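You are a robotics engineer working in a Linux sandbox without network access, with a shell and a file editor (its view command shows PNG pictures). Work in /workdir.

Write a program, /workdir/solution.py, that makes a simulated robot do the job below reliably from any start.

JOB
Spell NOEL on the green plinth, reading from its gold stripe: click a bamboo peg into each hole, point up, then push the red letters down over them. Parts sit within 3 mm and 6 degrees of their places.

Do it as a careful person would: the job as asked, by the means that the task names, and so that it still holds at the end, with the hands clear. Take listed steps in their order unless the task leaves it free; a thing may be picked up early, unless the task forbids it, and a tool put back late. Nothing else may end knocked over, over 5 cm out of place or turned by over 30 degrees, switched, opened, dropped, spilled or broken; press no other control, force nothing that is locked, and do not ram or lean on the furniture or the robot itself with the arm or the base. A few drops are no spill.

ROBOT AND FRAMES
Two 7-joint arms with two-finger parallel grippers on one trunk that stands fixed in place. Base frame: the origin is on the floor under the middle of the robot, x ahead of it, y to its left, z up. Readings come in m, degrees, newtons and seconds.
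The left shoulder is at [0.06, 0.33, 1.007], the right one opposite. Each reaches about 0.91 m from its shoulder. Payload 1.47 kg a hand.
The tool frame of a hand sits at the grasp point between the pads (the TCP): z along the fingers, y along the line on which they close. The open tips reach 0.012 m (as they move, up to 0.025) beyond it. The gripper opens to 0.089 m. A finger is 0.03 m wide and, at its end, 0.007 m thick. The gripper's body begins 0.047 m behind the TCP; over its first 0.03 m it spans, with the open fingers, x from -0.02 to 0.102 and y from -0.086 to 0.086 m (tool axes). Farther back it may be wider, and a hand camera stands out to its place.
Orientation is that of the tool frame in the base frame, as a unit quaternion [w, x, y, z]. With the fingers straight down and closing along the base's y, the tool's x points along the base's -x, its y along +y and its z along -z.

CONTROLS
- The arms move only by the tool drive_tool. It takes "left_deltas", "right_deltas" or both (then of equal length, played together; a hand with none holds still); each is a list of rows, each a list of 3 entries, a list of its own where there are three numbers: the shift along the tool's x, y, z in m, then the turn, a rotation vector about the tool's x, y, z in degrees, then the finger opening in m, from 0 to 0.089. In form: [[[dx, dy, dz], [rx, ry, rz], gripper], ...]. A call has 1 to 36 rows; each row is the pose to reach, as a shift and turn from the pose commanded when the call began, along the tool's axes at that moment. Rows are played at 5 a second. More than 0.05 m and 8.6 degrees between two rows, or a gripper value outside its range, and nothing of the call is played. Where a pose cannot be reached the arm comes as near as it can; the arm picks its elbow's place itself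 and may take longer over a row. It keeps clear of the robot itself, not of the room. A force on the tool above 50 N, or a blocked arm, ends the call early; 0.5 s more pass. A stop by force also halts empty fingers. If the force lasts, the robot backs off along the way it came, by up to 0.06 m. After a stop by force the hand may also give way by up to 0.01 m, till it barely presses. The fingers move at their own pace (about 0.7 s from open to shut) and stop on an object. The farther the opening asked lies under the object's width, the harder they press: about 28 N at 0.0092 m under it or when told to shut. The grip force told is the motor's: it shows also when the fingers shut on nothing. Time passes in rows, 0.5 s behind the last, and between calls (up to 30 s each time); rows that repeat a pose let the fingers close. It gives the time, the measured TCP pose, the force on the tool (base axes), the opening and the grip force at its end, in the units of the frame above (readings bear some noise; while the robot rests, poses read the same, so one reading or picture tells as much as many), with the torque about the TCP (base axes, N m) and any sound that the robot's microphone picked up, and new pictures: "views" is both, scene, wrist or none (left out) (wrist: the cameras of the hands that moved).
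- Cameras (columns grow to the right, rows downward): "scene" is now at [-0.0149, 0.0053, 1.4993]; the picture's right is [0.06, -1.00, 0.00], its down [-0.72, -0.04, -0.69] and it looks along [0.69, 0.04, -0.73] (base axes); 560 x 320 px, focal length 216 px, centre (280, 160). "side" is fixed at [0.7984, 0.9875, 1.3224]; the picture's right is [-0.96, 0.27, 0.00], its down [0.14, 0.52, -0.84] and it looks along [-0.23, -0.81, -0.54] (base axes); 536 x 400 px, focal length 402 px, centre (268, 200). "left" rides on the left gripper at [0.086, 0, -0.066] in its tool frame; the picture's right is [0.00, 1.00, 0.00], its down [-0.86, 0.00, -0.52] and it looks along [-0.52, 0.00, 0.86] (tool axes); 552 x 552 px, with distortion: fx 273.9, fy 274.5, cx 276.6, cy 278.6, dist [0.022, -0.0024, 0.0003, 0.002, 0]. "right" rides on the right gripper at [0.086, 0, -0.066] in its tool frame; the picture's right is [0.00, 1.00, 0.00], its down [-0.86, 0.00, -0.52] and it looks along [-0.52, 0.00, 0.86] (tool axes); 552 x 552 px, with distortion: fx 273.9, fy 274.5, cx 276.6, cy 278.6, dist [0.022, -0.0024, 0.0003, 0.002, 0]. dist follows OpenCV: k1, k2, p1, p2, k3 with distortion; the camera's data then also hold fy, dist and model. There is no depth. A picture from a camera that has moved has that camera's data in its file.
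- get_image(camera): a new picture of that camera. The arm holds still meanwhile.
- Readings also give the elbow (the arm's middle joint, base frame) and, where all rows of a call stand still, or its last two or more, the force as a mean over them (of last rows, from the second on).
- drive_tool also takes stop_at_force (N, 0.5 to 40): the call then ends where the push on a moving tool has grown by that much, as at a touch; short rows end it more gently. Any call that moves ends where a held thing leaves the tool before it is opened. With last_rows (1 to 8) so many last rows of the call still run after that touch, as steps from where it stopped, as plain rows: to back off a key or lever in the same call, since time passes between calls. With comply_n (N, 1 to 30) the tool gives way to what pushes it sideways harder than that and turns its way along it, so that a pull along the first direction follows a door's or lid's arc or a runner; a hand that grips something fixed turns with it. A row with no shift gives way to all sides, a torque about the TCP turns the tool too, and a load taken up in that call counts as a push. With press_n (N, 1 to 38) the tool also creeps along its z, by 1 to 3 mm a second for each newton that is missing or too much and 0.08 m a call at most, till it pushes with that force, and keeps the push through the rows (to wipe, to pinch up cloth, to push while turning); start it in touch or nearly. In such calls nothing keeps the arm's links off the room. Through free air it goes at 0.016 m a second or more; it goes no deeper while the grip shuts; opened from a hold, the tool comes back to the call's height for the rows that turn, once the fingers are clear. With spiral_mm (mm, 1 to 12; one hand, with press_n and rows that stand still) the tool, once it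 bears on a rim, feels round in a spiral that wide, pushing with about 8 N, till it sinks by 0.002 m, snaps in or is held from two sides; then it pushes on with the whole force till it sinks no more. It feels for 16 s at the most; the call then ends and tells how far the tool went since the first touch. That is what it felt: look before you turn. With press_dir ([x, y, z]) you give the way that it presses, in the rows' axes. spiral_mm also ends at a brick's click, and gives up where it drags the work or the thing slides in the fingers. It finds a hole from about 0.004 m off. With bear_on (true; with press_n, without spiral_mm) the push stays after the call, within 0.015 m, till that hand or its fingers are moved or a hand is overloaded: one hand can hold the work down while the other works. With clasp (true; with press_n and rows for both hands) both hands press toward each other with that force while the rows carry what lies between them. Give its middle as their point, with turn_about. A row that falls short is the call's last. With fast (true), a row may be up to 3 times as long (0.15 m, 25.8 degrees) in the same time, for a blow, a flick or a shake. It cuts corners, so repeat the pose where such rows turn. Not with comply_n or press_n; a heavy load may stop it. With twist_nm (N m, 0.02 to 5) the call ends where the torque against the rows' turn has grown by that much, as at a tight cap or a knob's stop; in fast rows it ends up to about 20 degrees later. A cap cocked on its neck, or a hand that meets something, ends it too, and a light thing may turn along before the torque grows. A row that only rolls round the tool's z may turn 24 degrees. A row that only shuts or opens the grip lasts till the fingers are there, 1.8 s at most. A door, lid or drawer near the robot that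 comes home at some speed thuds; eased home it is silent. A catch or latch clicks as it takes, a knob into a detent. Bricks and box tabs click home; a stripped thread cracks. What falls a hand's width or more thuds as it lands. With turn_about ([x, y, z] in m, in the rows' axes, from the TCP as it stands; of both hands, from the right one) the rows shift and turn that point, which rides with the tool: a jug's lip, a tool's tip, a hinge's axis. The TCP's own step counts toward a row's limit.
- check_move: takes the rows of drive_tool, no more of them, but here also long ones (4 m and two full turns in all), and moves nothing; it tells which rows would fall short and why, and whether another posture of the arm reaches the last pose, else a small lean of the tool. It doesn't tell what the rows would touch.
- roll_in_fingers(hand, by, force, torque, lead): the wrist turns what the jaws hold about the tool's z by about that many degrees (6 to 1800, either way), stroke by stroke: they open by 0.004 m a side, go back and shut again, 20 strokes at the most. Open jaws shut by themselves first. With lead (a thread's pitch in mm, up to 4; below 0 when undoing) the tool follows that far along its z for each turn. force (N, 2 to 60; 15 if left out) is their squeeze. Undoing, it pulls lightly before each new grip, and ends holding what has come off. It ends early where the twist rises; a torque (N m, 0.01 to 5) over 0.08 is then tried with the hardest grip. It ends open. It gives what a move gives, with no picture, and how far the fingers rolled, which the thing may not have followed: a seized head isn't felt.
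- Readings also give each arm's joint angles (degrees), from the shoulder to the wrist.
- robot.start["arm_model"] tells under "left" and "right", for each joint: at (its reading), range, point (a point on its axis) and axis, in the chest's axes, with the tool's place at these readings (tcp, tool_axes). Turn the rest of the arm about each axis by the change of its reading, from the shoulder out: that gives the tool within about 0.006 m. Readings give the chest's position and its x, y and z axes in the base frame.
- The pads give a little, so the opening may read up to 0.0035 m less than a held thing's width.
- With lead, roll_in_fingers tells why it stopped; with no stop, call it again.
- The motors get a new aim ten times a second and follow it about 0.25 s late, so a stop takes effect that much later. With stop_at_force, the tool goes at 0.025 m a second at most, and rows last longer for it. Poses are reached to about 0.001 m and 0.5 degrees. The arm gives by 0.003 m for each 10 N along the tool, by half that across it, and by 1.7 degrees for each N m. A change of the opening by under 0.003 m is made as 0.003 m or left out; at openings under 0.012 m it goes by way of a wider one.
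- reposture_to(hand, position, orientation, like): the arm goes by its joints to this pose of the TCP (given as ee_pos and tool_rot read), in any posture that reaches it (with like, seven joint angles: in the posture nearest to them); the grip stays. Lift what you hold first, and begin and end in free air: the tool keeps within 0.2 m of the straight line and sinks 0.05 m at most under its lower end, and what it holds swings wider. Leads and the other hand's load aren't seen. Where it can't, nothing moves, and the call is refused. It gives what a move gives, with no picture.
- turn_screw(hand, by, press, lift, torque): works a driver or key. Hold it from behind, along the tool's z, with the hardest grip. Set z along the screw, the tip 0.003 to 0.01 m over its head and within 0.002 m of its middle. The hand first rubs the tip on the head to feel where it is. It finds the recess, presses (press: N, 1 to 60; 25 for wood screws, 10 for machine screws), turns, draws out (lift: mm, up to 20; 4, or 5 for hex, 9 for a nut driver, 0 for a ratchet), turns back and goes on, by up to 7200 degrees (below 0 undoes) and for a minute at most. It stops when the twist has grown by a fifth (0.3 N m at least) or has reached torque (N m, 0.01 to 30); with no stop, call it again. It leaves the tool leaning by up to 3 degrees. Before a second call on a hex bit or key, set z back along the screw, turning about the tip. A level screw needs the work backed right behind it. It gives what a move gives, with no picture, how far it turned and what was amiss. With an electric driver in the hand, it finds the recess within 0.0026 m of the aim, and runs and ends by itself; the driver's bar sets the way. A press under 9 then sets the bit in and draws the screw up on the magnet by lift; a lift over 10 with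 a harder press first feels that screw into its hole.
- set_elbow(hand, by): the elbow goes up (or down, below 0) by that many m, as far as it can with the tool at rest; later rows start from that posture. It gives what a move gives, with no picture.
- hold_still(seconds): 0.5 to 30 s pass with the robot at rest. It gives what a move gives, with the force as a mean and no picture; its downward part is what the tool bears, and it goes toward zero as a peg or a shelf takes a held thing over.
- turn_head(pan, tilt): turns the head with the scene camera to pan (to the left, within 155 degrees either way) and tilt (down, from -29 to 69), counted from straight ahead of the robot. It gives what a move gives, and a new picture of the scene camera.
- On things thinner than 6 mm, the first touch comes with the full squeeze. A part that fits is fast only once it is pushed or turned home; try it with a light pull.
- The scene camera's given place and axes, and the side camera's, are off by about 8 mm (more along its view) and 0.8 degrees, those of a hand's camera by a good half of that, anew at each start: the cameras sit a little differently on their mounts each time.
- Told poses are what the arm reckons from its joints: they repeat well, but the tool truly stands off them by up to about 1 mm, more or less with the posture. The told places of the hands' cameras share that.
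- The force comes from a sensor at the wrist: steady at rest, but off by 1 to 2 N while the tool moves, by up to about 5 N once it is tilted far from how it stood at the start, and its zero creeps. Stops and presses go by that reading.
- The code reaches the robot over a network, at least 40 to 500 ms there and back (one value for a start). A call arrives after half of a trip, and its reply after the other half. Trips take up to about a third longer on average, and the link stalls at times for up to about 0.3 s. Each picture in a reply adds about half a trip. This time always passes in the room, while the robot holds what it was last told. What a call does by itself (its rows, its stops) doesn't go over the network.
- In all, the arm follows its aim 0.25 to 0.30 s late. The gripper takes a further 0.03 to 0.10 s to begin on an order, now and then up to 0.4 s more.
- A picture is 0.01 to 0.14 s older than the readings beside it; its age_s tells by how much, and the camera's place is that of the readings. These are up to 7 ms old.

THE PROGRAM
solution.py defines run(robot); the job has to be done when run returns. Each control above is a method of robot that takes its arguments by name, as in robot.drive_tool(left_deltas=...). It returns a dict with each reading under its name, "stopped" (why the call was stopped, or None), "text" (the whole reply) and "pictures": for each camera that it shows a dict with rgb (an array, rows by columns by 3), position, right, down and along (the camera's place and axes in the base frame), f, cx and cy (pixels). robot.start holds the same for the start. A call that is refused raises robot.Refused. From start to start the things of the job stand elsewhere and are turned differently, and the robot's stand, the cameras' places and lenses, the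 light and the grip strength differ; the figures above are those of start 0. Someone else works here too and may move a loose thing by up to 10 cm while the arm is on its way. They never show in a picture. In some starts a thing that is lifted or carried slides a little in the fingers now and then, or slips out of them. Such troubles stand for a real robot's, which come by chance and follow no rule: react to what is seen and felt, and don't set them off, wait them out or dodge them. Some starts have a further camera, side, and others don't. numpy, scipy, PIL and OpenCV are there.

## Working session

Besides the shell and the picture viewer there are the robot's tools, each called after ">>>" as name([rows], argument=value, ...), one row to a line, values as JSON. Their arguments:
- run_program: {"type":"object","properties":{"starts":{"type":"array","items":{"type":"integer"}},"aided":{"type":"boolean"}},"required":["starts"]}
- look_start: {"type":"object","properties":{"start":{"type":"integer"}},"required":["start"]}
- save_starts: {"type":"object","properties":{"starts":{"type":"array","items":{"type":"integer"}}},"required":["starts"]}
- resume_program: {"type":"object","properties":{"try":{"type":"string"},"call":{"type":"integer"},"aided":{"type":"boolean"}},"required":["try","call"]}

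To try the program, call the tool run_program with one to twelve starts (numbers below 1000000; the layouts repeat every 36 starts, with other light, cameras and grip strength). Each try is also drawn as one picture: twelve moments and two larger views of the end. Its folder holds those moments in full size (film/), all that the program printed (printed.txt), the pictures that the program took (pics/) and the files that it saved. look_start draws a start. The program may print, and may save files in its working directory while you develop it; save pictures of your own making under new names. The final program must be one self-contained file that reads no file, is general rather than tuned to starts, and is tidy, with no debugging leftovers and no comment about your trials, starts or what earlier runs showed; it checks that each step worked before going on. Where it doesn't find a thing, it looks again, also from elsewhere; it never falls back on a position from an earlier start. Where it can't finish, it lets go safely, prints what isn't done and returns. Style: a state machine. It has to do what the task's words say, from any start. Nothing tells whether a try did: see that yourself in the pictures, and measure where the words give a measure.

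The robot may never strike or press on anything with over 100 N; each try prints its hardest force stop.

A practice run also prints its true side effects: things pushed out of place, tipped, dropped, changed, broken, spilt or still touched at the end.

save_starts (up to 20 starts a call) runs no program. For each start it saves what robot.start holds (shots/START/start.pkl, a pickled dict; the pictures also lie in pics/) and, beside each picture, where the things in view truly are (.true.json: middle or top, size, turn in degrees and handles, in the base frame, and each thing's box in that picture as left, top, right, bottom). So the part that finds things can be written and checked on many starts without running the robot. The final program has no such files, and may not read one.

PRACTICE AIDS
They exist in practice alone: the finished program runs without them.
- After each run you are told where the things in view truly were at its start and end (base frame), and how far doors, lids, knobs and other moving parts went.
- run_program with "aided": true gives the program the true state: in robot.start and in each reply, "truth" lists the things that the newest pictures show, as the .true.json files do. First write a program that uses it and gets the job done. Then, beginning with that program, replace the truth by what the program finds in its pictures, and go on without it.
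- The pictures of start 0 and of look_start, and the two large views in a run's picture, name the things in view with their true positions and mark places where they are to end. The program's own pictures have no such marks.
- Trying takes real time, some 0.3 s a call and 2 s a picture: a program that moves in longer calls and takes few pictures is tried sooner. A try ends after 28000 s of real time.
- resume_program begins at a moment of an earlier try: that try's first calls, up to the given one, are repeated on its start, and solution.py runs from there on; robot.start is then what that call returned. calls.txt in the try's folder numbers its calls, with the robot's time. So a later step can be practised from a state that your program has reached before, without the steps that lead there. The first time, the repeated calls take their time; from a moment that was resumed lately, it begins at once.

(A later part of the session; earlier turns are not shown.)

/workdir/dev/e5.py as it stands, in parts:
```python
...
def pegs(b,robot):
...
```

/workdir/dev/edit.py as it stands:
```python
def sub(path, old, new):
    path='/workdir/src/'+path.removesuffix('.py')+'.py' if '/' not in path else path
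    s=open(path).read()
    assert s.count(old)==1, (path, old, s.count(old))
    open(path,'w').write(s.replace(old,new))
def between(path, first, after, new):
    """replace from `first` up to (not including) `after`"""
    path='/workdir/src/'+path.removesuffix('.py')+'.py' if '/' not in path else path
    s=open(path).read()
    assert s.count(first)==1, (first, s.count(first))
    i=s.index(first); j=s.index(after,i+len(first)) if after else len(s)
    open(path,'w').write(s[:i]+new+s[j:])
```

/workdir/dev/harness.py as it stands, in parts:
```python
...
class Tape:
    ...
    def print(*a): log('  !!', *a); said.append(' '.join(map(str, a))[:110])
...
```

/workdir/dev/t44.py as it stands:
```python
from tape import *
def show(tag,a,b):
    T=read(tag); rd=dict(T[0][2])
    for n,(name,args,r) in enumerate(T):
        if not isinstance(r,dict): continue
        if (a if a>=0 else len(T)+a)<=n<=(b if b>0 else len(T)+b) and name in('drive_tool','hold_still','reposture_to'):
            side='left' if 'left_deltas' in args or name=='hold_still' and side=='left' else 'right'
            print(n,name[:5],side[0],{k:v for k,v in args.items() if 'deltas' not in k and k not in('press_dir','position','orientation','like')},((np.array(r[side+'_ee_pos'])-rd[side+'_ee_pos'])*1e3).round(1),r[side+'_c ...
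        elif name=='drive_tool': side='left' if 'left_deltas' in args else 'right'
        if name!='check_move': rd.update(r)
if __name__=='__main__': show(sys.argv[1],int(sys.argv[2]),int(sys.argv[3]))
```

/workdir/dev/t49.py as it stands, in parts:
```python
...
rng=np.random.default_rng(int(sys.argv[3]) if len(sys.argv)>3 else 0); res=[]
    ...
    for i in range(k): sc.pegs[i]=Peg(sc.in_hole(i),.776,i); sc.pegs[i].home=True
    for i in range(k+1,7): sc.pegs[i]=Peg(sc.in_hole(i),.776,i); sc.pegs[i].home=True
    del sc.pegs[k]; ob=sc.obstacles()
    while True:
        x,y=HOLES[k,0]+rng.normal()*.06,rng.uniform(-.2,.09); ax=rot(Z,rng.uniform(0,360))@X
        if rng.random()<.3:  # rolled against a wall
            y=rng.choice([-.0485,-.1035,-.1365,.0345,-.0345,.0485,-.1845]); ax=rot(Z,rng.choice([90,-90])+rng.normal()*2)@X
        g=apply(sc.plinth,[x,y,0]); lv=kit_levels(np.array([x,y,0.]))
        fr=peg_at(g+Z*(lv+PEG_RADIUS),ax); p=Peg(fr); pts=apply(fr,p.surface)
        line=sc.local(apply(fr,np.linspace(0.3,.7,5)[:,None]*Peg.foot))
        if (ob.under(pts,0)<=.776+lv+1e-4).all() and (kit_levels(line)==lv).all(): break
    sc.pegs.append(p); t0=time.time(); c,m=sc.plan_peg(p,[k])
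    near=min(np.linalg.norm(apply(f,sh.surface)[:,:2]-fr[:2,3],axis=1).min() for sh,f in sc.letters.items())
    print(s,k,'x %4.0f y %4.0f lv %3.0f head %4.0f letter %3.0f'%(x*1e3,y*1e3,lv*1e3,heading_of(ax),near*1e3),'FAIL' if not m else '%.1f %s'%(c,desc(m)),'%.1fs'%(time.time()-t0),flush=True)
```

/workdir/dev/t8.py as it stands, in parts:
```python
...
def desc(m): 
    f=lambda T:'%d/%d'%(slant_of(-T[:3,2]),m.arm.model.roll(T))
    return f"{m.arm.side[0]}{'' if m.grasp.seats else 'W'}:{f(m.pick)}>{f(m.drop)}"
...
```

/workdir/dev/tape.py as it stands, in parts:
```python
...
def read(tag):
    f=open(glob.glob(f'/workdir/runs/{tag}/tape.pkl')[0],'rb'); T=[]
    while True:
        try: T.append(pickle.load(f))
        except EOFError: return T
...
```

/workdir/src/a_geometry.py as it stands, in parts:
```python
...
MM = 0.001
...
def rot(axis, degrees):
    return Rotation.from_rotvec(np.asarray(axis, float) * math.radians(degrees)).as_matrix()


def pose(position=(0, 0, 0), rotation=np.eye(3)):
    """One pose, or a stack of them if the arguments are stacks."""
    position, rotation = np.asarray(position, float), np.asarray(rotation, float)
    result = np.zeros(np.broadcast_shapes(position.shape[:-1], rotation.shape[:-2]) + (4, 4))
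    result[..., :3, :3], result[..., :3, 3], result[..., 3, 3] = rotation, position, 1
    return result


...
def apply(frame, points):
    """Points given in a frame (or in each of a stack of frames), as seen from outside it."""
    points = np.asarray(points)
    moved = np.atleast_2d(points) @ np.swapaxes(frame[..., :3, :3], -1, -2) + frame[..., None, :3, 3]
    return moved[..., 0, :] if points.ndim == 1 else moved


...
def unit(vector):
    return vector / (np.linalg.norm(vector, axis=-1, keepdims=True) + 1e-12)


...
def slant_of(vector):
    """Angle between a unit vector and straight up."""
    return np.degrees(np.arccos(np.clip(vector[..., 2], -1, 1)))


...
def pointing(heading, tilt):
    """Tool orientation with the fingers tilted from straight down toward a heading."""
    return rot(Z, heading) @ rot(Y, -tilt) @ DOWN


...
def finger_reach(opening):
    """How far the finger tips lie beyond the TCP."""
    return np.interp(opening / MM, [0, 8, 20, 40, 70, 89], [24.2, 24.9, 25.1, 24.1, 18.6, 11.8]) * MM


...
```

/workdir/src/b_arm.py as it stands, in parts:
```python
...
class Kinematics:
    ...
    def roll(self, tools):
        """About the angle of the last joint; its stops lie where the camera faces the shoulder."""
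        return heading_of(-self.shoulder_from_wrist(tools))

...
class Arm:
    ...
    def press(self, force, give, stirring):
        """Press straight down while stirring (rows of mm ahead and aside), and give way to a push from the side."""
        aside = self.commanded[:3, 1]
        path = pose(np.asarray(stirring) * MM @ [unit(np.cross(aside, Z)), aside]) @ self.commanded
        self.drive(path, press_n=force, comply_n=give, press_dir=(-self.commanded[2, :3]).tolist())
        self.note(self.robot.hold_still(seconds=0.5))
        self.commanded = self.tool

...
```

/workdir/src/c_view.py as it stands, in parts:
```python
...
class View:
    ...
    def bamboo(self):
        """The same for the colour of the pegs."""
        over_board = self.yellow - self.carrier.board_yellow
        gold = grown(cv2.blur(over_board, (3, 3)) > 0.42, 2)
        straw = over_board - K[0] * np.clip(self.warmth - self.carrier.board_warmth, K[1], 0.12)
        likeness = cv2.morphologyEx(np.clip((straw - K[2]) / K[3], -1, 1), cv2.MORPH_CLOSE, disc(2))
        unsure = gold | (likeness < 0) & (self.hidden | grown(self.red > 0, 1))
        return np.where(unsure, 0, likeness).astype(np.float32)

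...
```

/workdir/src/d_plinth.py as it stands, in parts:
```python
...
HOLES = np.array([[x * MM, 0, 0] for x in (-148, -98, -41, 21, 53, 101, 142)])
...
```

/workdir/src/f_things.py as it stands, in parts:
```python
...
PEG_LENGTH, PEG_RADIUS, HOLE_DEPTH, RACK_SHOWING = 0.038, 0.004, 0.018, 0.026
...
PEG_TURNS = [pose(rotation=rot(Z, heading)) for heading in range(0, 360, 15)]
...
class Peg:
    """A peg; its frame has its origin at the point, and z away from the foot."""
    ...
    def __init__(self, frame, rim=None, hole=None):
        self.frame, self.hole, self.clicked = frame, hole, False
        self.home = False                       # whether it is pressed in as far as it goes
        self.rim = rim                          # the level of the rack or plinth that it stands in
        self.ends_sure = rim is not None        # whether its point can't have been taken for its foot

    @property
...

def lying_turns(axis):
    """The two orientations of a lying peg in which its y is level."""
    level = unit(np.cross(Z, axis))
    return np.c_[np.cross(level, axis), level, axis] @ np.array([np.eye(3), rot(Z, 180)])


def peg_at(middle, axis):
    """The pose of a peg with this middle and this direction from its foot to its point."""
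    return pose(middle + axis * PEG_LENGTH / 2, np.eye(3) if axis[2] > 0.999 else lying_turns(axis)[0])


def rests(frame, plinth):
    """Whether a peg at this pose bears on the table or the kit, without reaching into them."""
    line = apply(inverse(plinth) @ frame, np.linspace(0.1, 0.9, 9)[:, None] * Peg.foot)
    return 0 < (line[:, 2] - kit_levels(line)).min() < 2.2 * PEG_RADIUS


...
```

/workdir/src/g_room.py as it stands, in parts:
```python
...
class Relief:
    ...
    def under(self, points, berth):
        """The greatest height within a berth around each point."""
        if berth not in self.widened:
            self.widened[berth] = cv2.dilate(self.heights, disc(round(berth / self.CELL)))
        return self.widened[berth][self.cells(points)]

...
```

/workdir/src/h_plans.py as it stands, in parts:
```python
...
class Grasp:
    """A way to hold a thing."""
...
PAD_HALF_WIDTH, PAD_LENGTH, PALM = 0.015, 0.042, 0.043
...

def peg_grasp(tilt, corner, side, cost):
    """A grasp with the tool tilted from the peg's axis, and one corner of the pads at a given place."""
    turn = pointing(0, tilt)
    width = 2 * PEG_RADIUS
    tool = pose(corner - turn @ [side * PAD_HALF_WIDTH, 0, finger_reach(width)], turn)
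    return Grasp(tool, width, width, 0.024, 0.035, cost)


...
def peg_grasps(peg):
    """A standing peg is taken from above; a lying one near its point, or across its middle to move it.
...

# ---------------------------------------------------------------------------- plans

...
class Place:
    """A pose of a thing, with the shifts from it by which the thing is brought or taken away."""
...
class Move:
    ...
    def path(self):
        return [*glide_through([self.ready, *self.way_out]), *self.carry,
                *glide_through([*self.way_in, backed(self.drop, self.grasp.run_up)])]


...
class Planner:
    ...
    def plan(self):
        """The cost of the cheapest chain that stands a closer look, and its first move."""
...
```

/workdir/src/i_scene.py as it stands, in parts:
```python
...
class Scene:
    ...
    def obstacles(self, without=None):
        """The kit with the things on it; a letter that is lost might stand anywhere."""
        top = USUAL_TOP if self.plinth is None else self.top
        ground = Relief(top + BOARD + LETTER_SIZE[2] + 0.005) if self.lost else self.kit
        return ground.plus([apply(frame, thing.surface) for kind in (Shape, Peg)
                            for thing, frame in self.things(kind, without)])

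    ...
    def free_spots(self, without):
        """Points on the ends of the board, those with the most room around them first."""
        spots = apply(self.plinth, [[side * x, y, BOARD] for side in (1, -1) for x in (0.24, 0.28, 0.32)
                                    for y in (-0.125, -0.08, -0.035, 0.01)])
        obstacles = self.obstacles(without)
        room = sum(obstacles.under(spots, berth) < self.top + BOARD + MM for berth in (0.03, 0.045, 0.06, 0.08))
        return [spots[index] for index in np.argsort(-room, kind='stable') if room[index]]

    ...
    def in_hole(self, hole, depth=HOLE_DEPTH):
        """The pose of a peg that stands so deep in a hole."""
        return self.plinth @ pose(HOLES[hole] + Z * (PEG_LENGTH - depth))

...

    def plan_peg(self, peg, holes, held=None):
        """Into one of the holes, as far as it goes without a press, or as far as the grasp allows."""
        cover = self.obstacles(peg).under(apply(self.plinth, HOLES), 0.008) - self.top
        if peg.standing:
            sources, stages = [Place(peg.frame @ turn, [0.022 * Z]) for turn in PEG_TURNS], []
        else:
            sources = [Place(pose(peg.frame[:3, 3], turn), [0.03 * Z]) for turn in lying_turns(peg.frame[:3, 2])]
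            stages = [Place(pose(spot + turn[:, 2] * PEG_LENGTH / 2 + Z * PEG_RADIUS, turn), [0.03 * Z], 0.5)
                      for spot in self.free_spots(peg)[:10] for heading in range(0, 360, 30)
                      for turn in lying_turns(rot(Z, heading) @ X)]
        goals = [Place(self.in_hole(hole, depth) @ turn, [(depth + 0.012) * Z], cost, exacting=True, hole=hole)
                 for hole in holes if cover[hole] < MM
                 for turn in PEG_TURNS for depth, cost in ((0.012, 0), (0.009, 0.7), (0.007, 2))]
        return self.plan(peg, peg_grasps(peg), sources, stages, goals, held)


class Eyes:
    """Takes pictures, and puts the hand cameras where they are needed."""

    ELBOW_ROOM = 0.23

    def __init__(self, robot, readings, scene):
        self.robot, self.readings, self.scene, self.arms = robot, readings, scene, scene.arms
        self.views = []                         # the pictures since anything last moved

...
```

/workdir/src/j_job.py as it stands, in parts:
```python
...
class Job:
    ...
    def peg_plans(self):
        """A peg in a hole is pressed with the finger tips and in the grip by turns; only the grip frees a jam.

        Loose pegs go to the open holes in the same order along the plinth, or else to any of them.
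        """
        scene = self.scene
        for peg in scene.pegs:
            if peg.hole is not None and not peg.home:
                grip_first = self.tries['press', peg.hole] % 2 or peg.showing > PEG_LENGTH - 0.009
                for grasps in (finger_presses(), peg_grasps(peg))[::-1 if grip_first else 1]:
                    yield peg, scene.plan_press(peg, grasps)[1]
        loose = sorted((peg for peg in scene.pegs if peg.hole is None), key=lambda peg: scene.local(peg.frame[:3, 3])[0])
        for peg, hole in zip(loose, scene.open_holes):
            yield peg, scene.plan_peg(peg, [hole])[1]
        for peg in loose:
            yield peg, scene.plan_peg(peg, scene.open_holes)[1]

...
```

View /workdir/v/a.png

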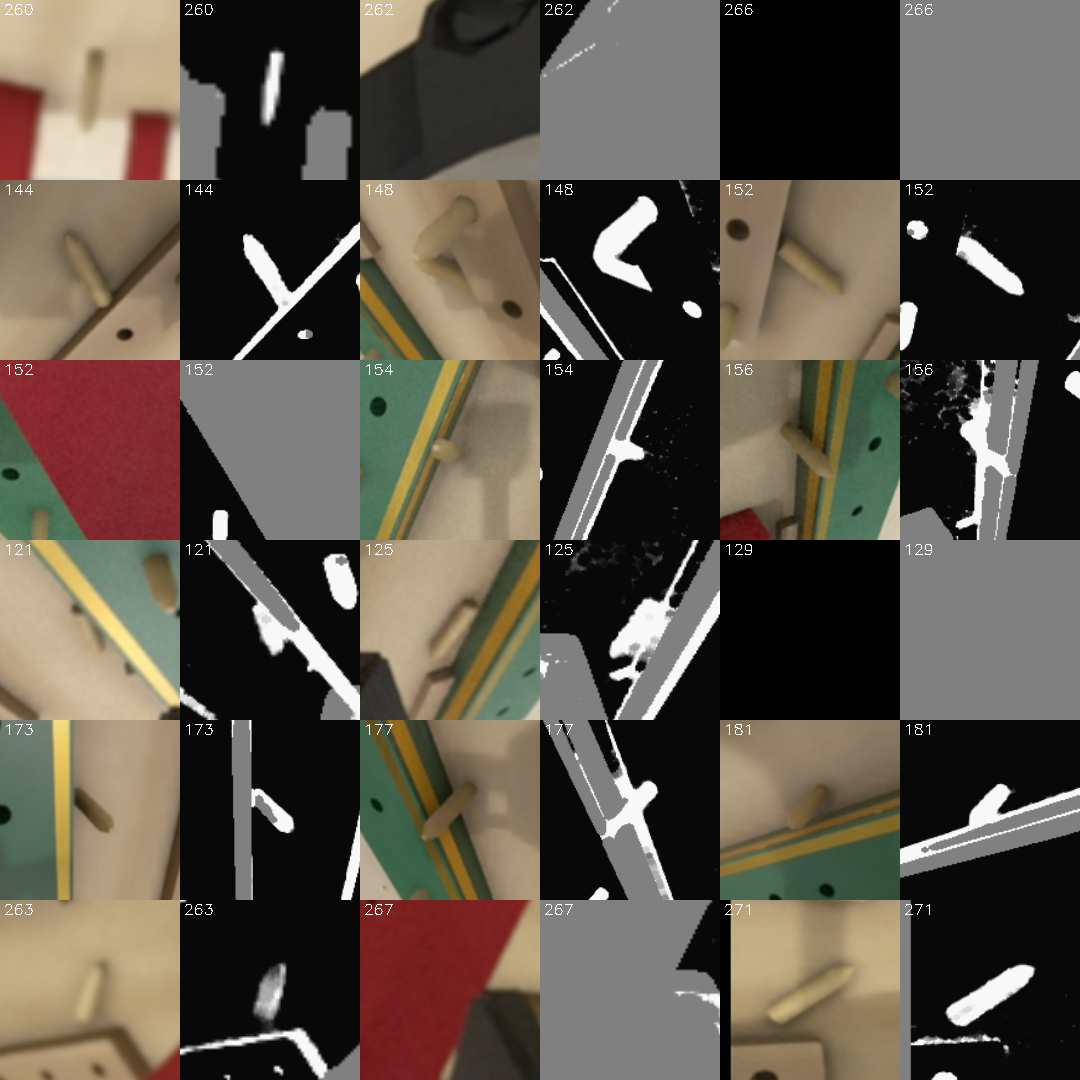

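```bash
cd /workdir && sed -i 's/K\[0\] \* np.clip(self.warmth - self.carrier.board_warmth, K\[1\], 0.12)/np.clip(self.warmth - self.carrier.board_warmth, -0.02, 0.12)/; s/(straw - K\[2\]) \/ K\[3\]/(straw - 0.06) \/ 0.03/' src/c_view.py; awk '/\[18[0-9]\] CHOOSE/,/\[226\] AIM/' runs/025_start7/log.txt | grep -v "^[0-9]*s .*\(CARRY\|CHECK\)" | cut -c1-130 | head -40; tail -32 runs/025_start7/log.txt | cut -c1-150; awk '/FORCED/,/\[100\]/' runs/025_start15/log.txt | grep -v "locate\|CHOOSE\|drive_tool" | cut -c1-130 | head -44
```

```text
325s [186] CHOOSE
    MOVE peg right 45/70 > 45/-139 from [75.4, -3.3, 4.2] to [53.0, 0.0, 31.0] lean 0 rows 36
325s [186] APPROACH
    measure peg misfit 0.009 err [-1.4, 0.5, 0.4] tilt 90/90 yaw -3.0
    [189] check_move {'all short': 'row 29 (row 29: joint 7 at its end (1 is at the shoulder); short by 0.0 m and 5.0 degrees; ano
328s [189] CHOOSE
    MOVE peg right 45/70 > 45/-166 from [76.0, -3.6, 4.1] to [53.0, 0.0, 31.0] lean 0 rows 36
328s [189] APPROACH
    measure peg misfit 0.012 err [-0.9, 0.7, 0.3] tilt 90/90 yaw -3.0
330s [192] GRIP
    [194] drive_tool {'stopped': 'row 6 (right hand): the force on the tool changed by as much as was asked; the '}
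    w 8.1
346s [197] AIM_PEG
    locate_end [0.4, -0.1, 1.6] 0.892
    locate_end [0.4, -0.4, -0.0] 0.886
    locate_hole [0.2, -0.4, 0.0] 0.877
    aimed err [1.2, 1.4, 1.0] tilt 0/2
346s [198] ENTER_HOLE
    [200] drive_tool {'stopped': 'row 8 (right hand): the force on the tool changed by as much as was asked; the '}
    depth -11.5   tool 45 err [2.6, 2.2, -0.2] tilt 0/8
364s [206] AIM_PEG
    locate_end [-0.2, 0.4, 1.0] 0.910
    locate_end [-0.3, 0.2, -0.6] 0.887
    locate_hole [0.6, -0.6, 0.0] 0.845
    aimed err [2.9, 4.3, 0.3] tilt 2/8
364s [207] ENTER_HOLE
    [209] drive_tool {'stopped': 'row 8 (right hand): the force on the tool changed by as much as was asked; the '}
    depth -11.8   tool 43 err [3.9, 5.9, 0.0] tilt 0/21
382s [215] AIM_PEG
    locate_end [0.2, -0.3, -0.4] 0.961
    locate_end [0.1, -0.5, -2.2] 0.890
    locate_hole [0.6, -0.6, 0.0] 0.860
    aimed err [2.9, 4.5, -0.1] tilt 0/21
382s [216] ENTER_HOLE
    [218] drive_tool {'stopped': 'row 8 (right hand): the force on the tool changed by as much as was asked; the '}
    depth -11.5   tool 43 err [4.3, 6.3, 2.7] tilt 0/41
402s [226] AIM_PEG
529s [297] CHOOSE
    MOVE E left 15/49 > 15/39 from [227.4, 20.5, 30.6] to [280.0, 10.0, 31.0] lean 0 rows 3
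529s [297] APPROACH
    measure E misfit 0.0 err [-0.8, 1.3, -0.2] yaw -165/-166.0 tilt 0/0
537s [302] GRIP
    w 17.5
544s [304] CARRY
546s [305] CHECK_GRIP
    slip foot [0.3, -0.0, 1.2] angle -0.9 fit err [0.2, -0.2, 0.6] yaw -180/-180.0 tilt 1/0 nominal err [-0.9, -0.2, -0.6] yaw -180/-180.0 tilt 0/0
546s [307] SET_DOWN
    off [-0.4, 0.7, -1.0] [0.1, 0.5, 1.6] w 17.5
549s [308] LET_GO
    measure E misfit 0.004 err [-0.7, 1.3, -0.0] yaw -180/180.0 tilt 0/0
    after [237.2, 9.7, -24.2] err [-0.7, 1.3, -0.0] yaw -180/180.0 tilt 0/0 False
552s [312] CHOOSE
    MOVE E left 14/39 > 15/-11 from [278.2, 9.7, 30.8] to [-235.0, -80.0, 31.0] lean 0 rows 18
552s [312] APPROACH
    measure E misfit 0.0 err [-0.9, 1.4, -0.0] yaw 180/180.0 tilt 0/0
558s [316] GRIP
    w 17.5
566s [319] CARRY
571s [320] CHECK_GRIP
    slip foot [1.5, 0.0, 1.8] angle -0.9 fit err [-0.0, 0.3, 1.4] yaw 180/180.0 tilt 1/0 nominal err [-2.4, 0.3, -0.3] yaw 180/180.0 tilt 0/0
571s [322] SET_DOWN
    [323] drive_tool {'stopped': 'row 7 (left hand): the force on the tool changed by as much as was asked; the c'}
    off [0.3, 0.3, -0.7] [0.3, 0.5, 0.3] w 17.5
574s [323] LET_GO
    measure E misfit 0.003 err [-0.8, 1.3, 0.3] yaw 180/180.0 tilt 0/0
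    after [-277.7, -79.0, -24.0] err [-0.8, 1.3, 0.3] yaw 180/180.0 tilt 0/0 False
577s [327] CHOOSE
577s [327] FINISH
  !! Not done: no peg is clicked into hole 7; the N is not on its pegs; the O is not on its pegs; the E is not on its pegs; the L is not on its pegs.
  !! FORCED DROP peg 21 26
  !! CARRY: forced drop
90s [40] RECOVER
90s [40] PUT_AWAY
90s [40] FIND_PEGS
107s [49] FIND_PEGS
    MOVE peg left 15/-148 > 15/-147 from [-145.0, -12.8, 37.2] to [-145.0, -12.8, 20.0] lean 0 rows 1
107s [49] APPROACH
    measure peg misfit 0.0 err [1.4, 0.9, -0.7] tilt 0/0
116s [55] GRIP
    w 8.0
121s [57] SINK_PEG
    depth 0.9   tool 15 err [2.1, 0.7, -1.5] tilt 0/4
138s [63] PRESS_PEG
    depth 8.0   tool 16 err [2.7, 1.1, -8.6] tilt 1/11
150s [67] LET_GO
    MOVE peg left 15/-148 > 15/-148 from [-148.0, 0.0, 30.0] to [-148.0, 0.0, 20.0] lean 0 rows 1
155s [71] APPROACH
    measure peg misfit 0.132 err [-5.1, 0.6, 2.9] tilt 0/90 yaw -78.0
157s [74] GRIP
  !! GRIP: the fingers shut to 0 mm
164s [78] RECOVER
164s [78] FIND_PEGS
192s [90] FIND_PEGS
    loose [-152.0, 24.2, 3.8] heading 11 err [0.9, 2.3, -0.8] tilt 90/90 yaw -78.0
    MOVE peg left W 0/-155 > 0/-84 from [-152.0, 24.2, 3.8] to [-259.0, 10.0, -20.0] lean 90 rows 13
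192s [90] APPROACH
    measure peg misfit 0.0 err [1.9, 1.9, -0.7] tilt 90/90 yaw -78.0
201s [95] GRIP
    w 8.0
208s [98] CARRY
212s [99] CHECK_GRIP
212s [99] SET_DOWN
```

```bash
cd /workdir/dev && python t44.py 025_start7 196 205; cat > t57.py <<'EOF'
from tape import *
# force reading at rest in free air, against tool tilt
rows=[]
for d in sorted(glob.glob('runs/025*')+glob.glob('runs/024_start[235]*')):
    T=read(os.path.basename(d))
    for n,(nm,a,r) in enumerate(T[:-1]):
        if nm=='get_image' and isinstance(r,dict):
            s=a['camera']
            if s+'_contact_force' in r:
                R=Rotation.from_quat(np.roll(r[s+'_tool_rot'],-1)).as_matrix(); rows.append([slant_of(-R[:,2]),*r[s+'_contact_force']])
rows=np.array(rows)
for lo in range(0,70,10):
    m=rows[(rows[:,0]>=lo)&(rows[:,0]<lo+10)]
    if len(m): print(lo,len(m),'z',np.percentile(m[:,3],[0,5,50,95,100]).round(1),'xy',np.percentile(np.hypot(m[:,1],m[:,2]),[50,95,100]).round(1))
EOF
python t57.py
```

```text
196 drive r {} [-13.7   3.6  71. ] [-0.9, 0.7, -0.5] w8.1  
197 drive r {} [ -0.5  -0.1 -50.3] [-0.8, 1.1, 0.2] w8.1  
199 drive r {} [ 0.   0.1 -7.3] [-0.7, 0.4, -0.1] w8.1  
200 drive r {'stop_at_force': 3} [-1.   0.4 -5.2] [-0.6, 0.5, 0.9] w8.1  row 8 (right hand): the force on the tool changed
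201 drive r {'press_n': 4, 'comply_n': 3} [ 2.3  1.7 -1.3] [-1.9, 0.1, 4.5] w8.1  
202 hold_ r {'seconds': 0.5} [0.1 0.  0. ] [-2.1, 0.2, 4.6] w8.1  
203 drive r {} [ 0.5 -0.7  2.4] [-0.6, 1.1, 0.1] w8.1  
204 drive r {} [-1.8 -2.6  7.2] [-0.9, 0.7, 0.0] w8.1  
205 hold_ r {'seconds': 0.5} [-0.1  0.1 -0.1] [-1.1, 0.9, 0.2] w8.1  Traceback (most recent call last):
  File "/workdir/dev/t57.py", line 13, in <module>
    m=rows[(rows[:,0]>=lo)&(rows[:,0]<lo+10)]
            ~~~~^^^^^
IndexError: too many indices for array: array is 1-dimensional, but 2 were indexed
```

```bash
cd /workdir/dev && cat > p.py <<'EOF'
from edit import *
between('h_plans.py','def peg_grasp(','# ---------------------------------------------------------------------------- plans','''def peg_grasp(turn, corner, side, cost, seats=False, span=2 * PEG_RADIUS, play=0.016):
    """A grasp with one corner of the pads, or what lies between them, at a place given in millimetres."""
    tool = pose(np.array(corner) * MM - turn @ [side * PAD_HALF_WIDTH, 0, finger_reach(span)], turn)
    return Grasp(tool, span, span, span + play, 0.035, cost, seats)


def finger_presses():
    """The ends of the shut fingers on a peg's point."""
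    return [Grasp(pose(rotation=pointing(0, tilt)) @ pose(-Z * finger_reach(0)), 0.0, 0.0, 0.0, 0.02, abs(tilt) / 10)
            for tilt in (0, 8, 16, -8)]


def standing_peg_grasps(depth, seats=True, play=0.016):
    """Grasps from above.  With a positive tilt the hand's camera sees the foot from the side."""
    return [peg_grasp(pointing(0, sign * tilt), (sign * aside, 0, -depth), sign, cost + 1.2 * (sign < 0), seats,
                      play=play)
            for sign in (1, -1) for tilt, aside, cost in ((30, -3, 0.2), (15, -7, 0), (0, -10, 0.6), (42, 0, 0.6))]


@functools.lru_cache(None)
def lying_peg_grasps():
    """Grasps across a peg and, for tight spots, by its ends; the pads reach down to what it lies on."""
    grasps, middle = [], -Z * PEG_LENGTH / 2 / MM
    for spin, tilt in itertools.product((0, 180, 90, -90), (30, 40, 50, 60, 75, 90, 105, 120, 130, 140, 150)):
        turn, side = rot(X, spin) @ pointing(0, tilt), np.sign(tilt - 90)
        if abs(spin) == 90:
            ways = [(along, 2.0, PEG_LENGTH, 0.009) for along in ((0,) if side else (0, -12, 12))]
        else:
            ways = [(along, abs(along) / 30 + cost, 2 * PEG_RADIUS, play) for play, cost in ((0.016, 0), (0.007, 1))
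                    for along in ((-9, -3, 3, 9) if side else (0, -20, 20))]
        grasps += [peg_grasp(turn, middle + rot(X, spin) @ [3.3, 0, along], side, cost, span=span, play=play)
                   for along, cost, span, play in ways]
    return grasps


''')
between('f_things.py','def lying_turns','def rests','''def peg_at(middle, axis):
    """The pose of a peg with this middle and this direction from its foot to its point; lying, its x points down."""
    level = unit(np.cross(Z, axis)) if axis[2] < 0.999 else Y
    return pose(middle + axis * PEG_LENGTH / 2, np.c_[np.cross(level, axis), level, axis])


''')
sub('f_things.py',"        self.ends_sure = rim is not None        # whether its point can't have been taken for its foot\n","")
between('i_scene.py','    def plan_peg(','class Eyes','''    def peg_places(self, peg, standing):
        """Free places on the board for a peg."""
        if standing:
            return [Place(pose(spot + Z * PEG_LENGTH) @ turn, [0.022 * Z], number / 20)
                    for number, spot in enumerate(self.free_spots(peg)[:10]) for turn in PEG_TURNS]
        return [Place(peg_at(spot + Z * PEG_RADIUS, turn[:3, 0]), [0.03 * Z], 0.5)
                for spot in self.free_spots(peg)[:10] for turn in PEG_TURNS[::2]]

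    def plan_peg(self, peg, holes, held=None):
        """Into one of the holes, as far as it goes without a press.

        Only a deep grasp is firm enough for that, so a lying peg is first stood up on the board.
        """
        if not peg.standing:
            source = Place(peg_at(apply(peg.frame, peg.foot / 2), peg.frame[:3, 2]), [0.03 * Z])
            return self.plan(peg, lying_peg_grasps(), [source], self.peg_places(peg, False),
                             self.peg_places(peg, True), held)
        cover = self.obstacles(peg).under(apply(self.plinth, HOLES), 0.008) - self.top
        goals = [Place(self.in_hole(hole, 0.012) @ turn, [0.024 * Z], exacting=True, hole=hole)
                 for hole in holes if cover[hole] < MM for turn in PEG_TURNS]
        sources = [Place(peg.frame @ turn, [0.022 * Z]) for turn in PEG_TURNS]
        if peg.rim is not None:
            return self.plan(peg, standing_peg_grasps(22), sources, [], goals, held)
        grasps = standing_peg_grasps(22) + standing_peg_grasps(12, False, 0.009)
        return self.plan(peg, grasps, sources, self.peg_places(peg, True), goals, held)


''')
sub('j_job.py','(finger_presses(), peg_grasps(peg))','(finger_presses(), standing_peg_grasps(14))')
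EOF
python p.py; python - <<'EOF'
import re
s=open('/workdir/dev/t49.py').read()
s=s.replace("    for i in range(k+1,7): sc.pegs[i]=Peg(sc.in_hole(i),.776,i); sc.pegs[i].home=True\n","")
s=s.replace("x,y=HOLES[k,0]+rng.normal()*.06,rng.uniform(-.2,.09)","x,y=HOLES[k,0]+rng.normal()*.04,rng.uniform(-.17,.08)")
s=s.replace("if rng.random()<.3:","if rng.random()<.15:").replace("[-.0485,-.1035,-.1365,.0345,-.0345,.0485,-.1845]","[-.1003,-.0347]")
s=s.replace("fr=peg_at(g+Z*(lv+PEG_RADIUS),ax);","stand=rng.random()<.25; fr=peg_at(g+Z*(lv+PEG_RADIUS),ax) if not stand else peg_at(g+Z*(lv+.019),Z);")
s=s.replace("c,m=sc.plan_peg(p,[k])\n","c,m=sc.plan_peg(p,[k]); late=''\n    if not m:\n        sc.pegs=[Peg(sc.in_hole(i),.776,i) for i in range(7) if i!=k]+[p]; c,m=sc.plan_peg(p,[k]); late='late'\n")
s=s.replace("'FAIL' if not m else '%.1f %s'%(c,desc(m))","'ST'*stand,'FAIL' if not m else late+'%.1f %s'%(c,desc(m))")
open('/workdir/dev/t49.py','w').write(s)
EOF
(timeout 500 python t49.py '[2,9,21]' 30 > /tmp/cov.txt 2>&1 &) ; timeout 500 python t49.py '[3,14,24]' 30 1 > /tmp/cov2.txt 2>&1; sleep 15; cat /tmp/cov.txt /tmp/cov2.txt | wc -l; cat /tmp/cov.txt /tmp/cov2.txt | grep -v " [0-9.]* [lr]W\?:" | cut -c1-70; awk '{print $NF}' /tmp/cov2.txt | sort -n | tail -3
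```

```text
168
2 2 x  -28 y -100 lv -24 head   92 letter 206  FAIL 1.3s
9 3 x   -5 y -100 lv -24 head   92 letter 214  FAIL 1.4s
21 4 x  114 y  -11 lv   0 head -117 letter  40  FAIL 1.3s
21 1 x  -87 y   46 lv -24 head   97 letter 176  FAIL 1.3s
21 4 x   52 y  -35 lv -24 head   89 letter  63  FAIL 1.3s
21 2 x   19 y -100 lv -24 head   92 letter  91  FAIL 1.5s
3 5 x   94 y -100 lv -24 head   88 letter 207  FAIL 1.3s
3 6 x   81 y  -35 lv -24 head   90 letter 223  FAIL 1.3s
14 3 x   51 y -100 lv -24 head   87 letter 159  FAIL 1.4s
14 2 x  -71 y   69 lv -36 head  -73 letter 180  FAIL 1.5s
14 6 x  146 y  -35 lv -15 head  -91 letter  39  FAIL 1.5s
14 0 x -130 y -100 lv -24 head   88 letter  91  FAIL 1.4s
14 4 x   72 y -100 lv -24 head   87 letter 139  FAIL 1.4s
24 2 x   44 y -100 lv -24 head  -92 letter  79  FAIL 1.5s
24 2 x  -46 y -100 lv -24 head  -89 letter  11  FAIL 1.4s
24 0 x -104 y  -90 lv -24 head -110 letter  21  FAIL 1.4s
24 3 x    3 y  -35 lv -24 head  -89 letter  42  FAIL 1.4s
9.3s
9.5s
11.1s
```

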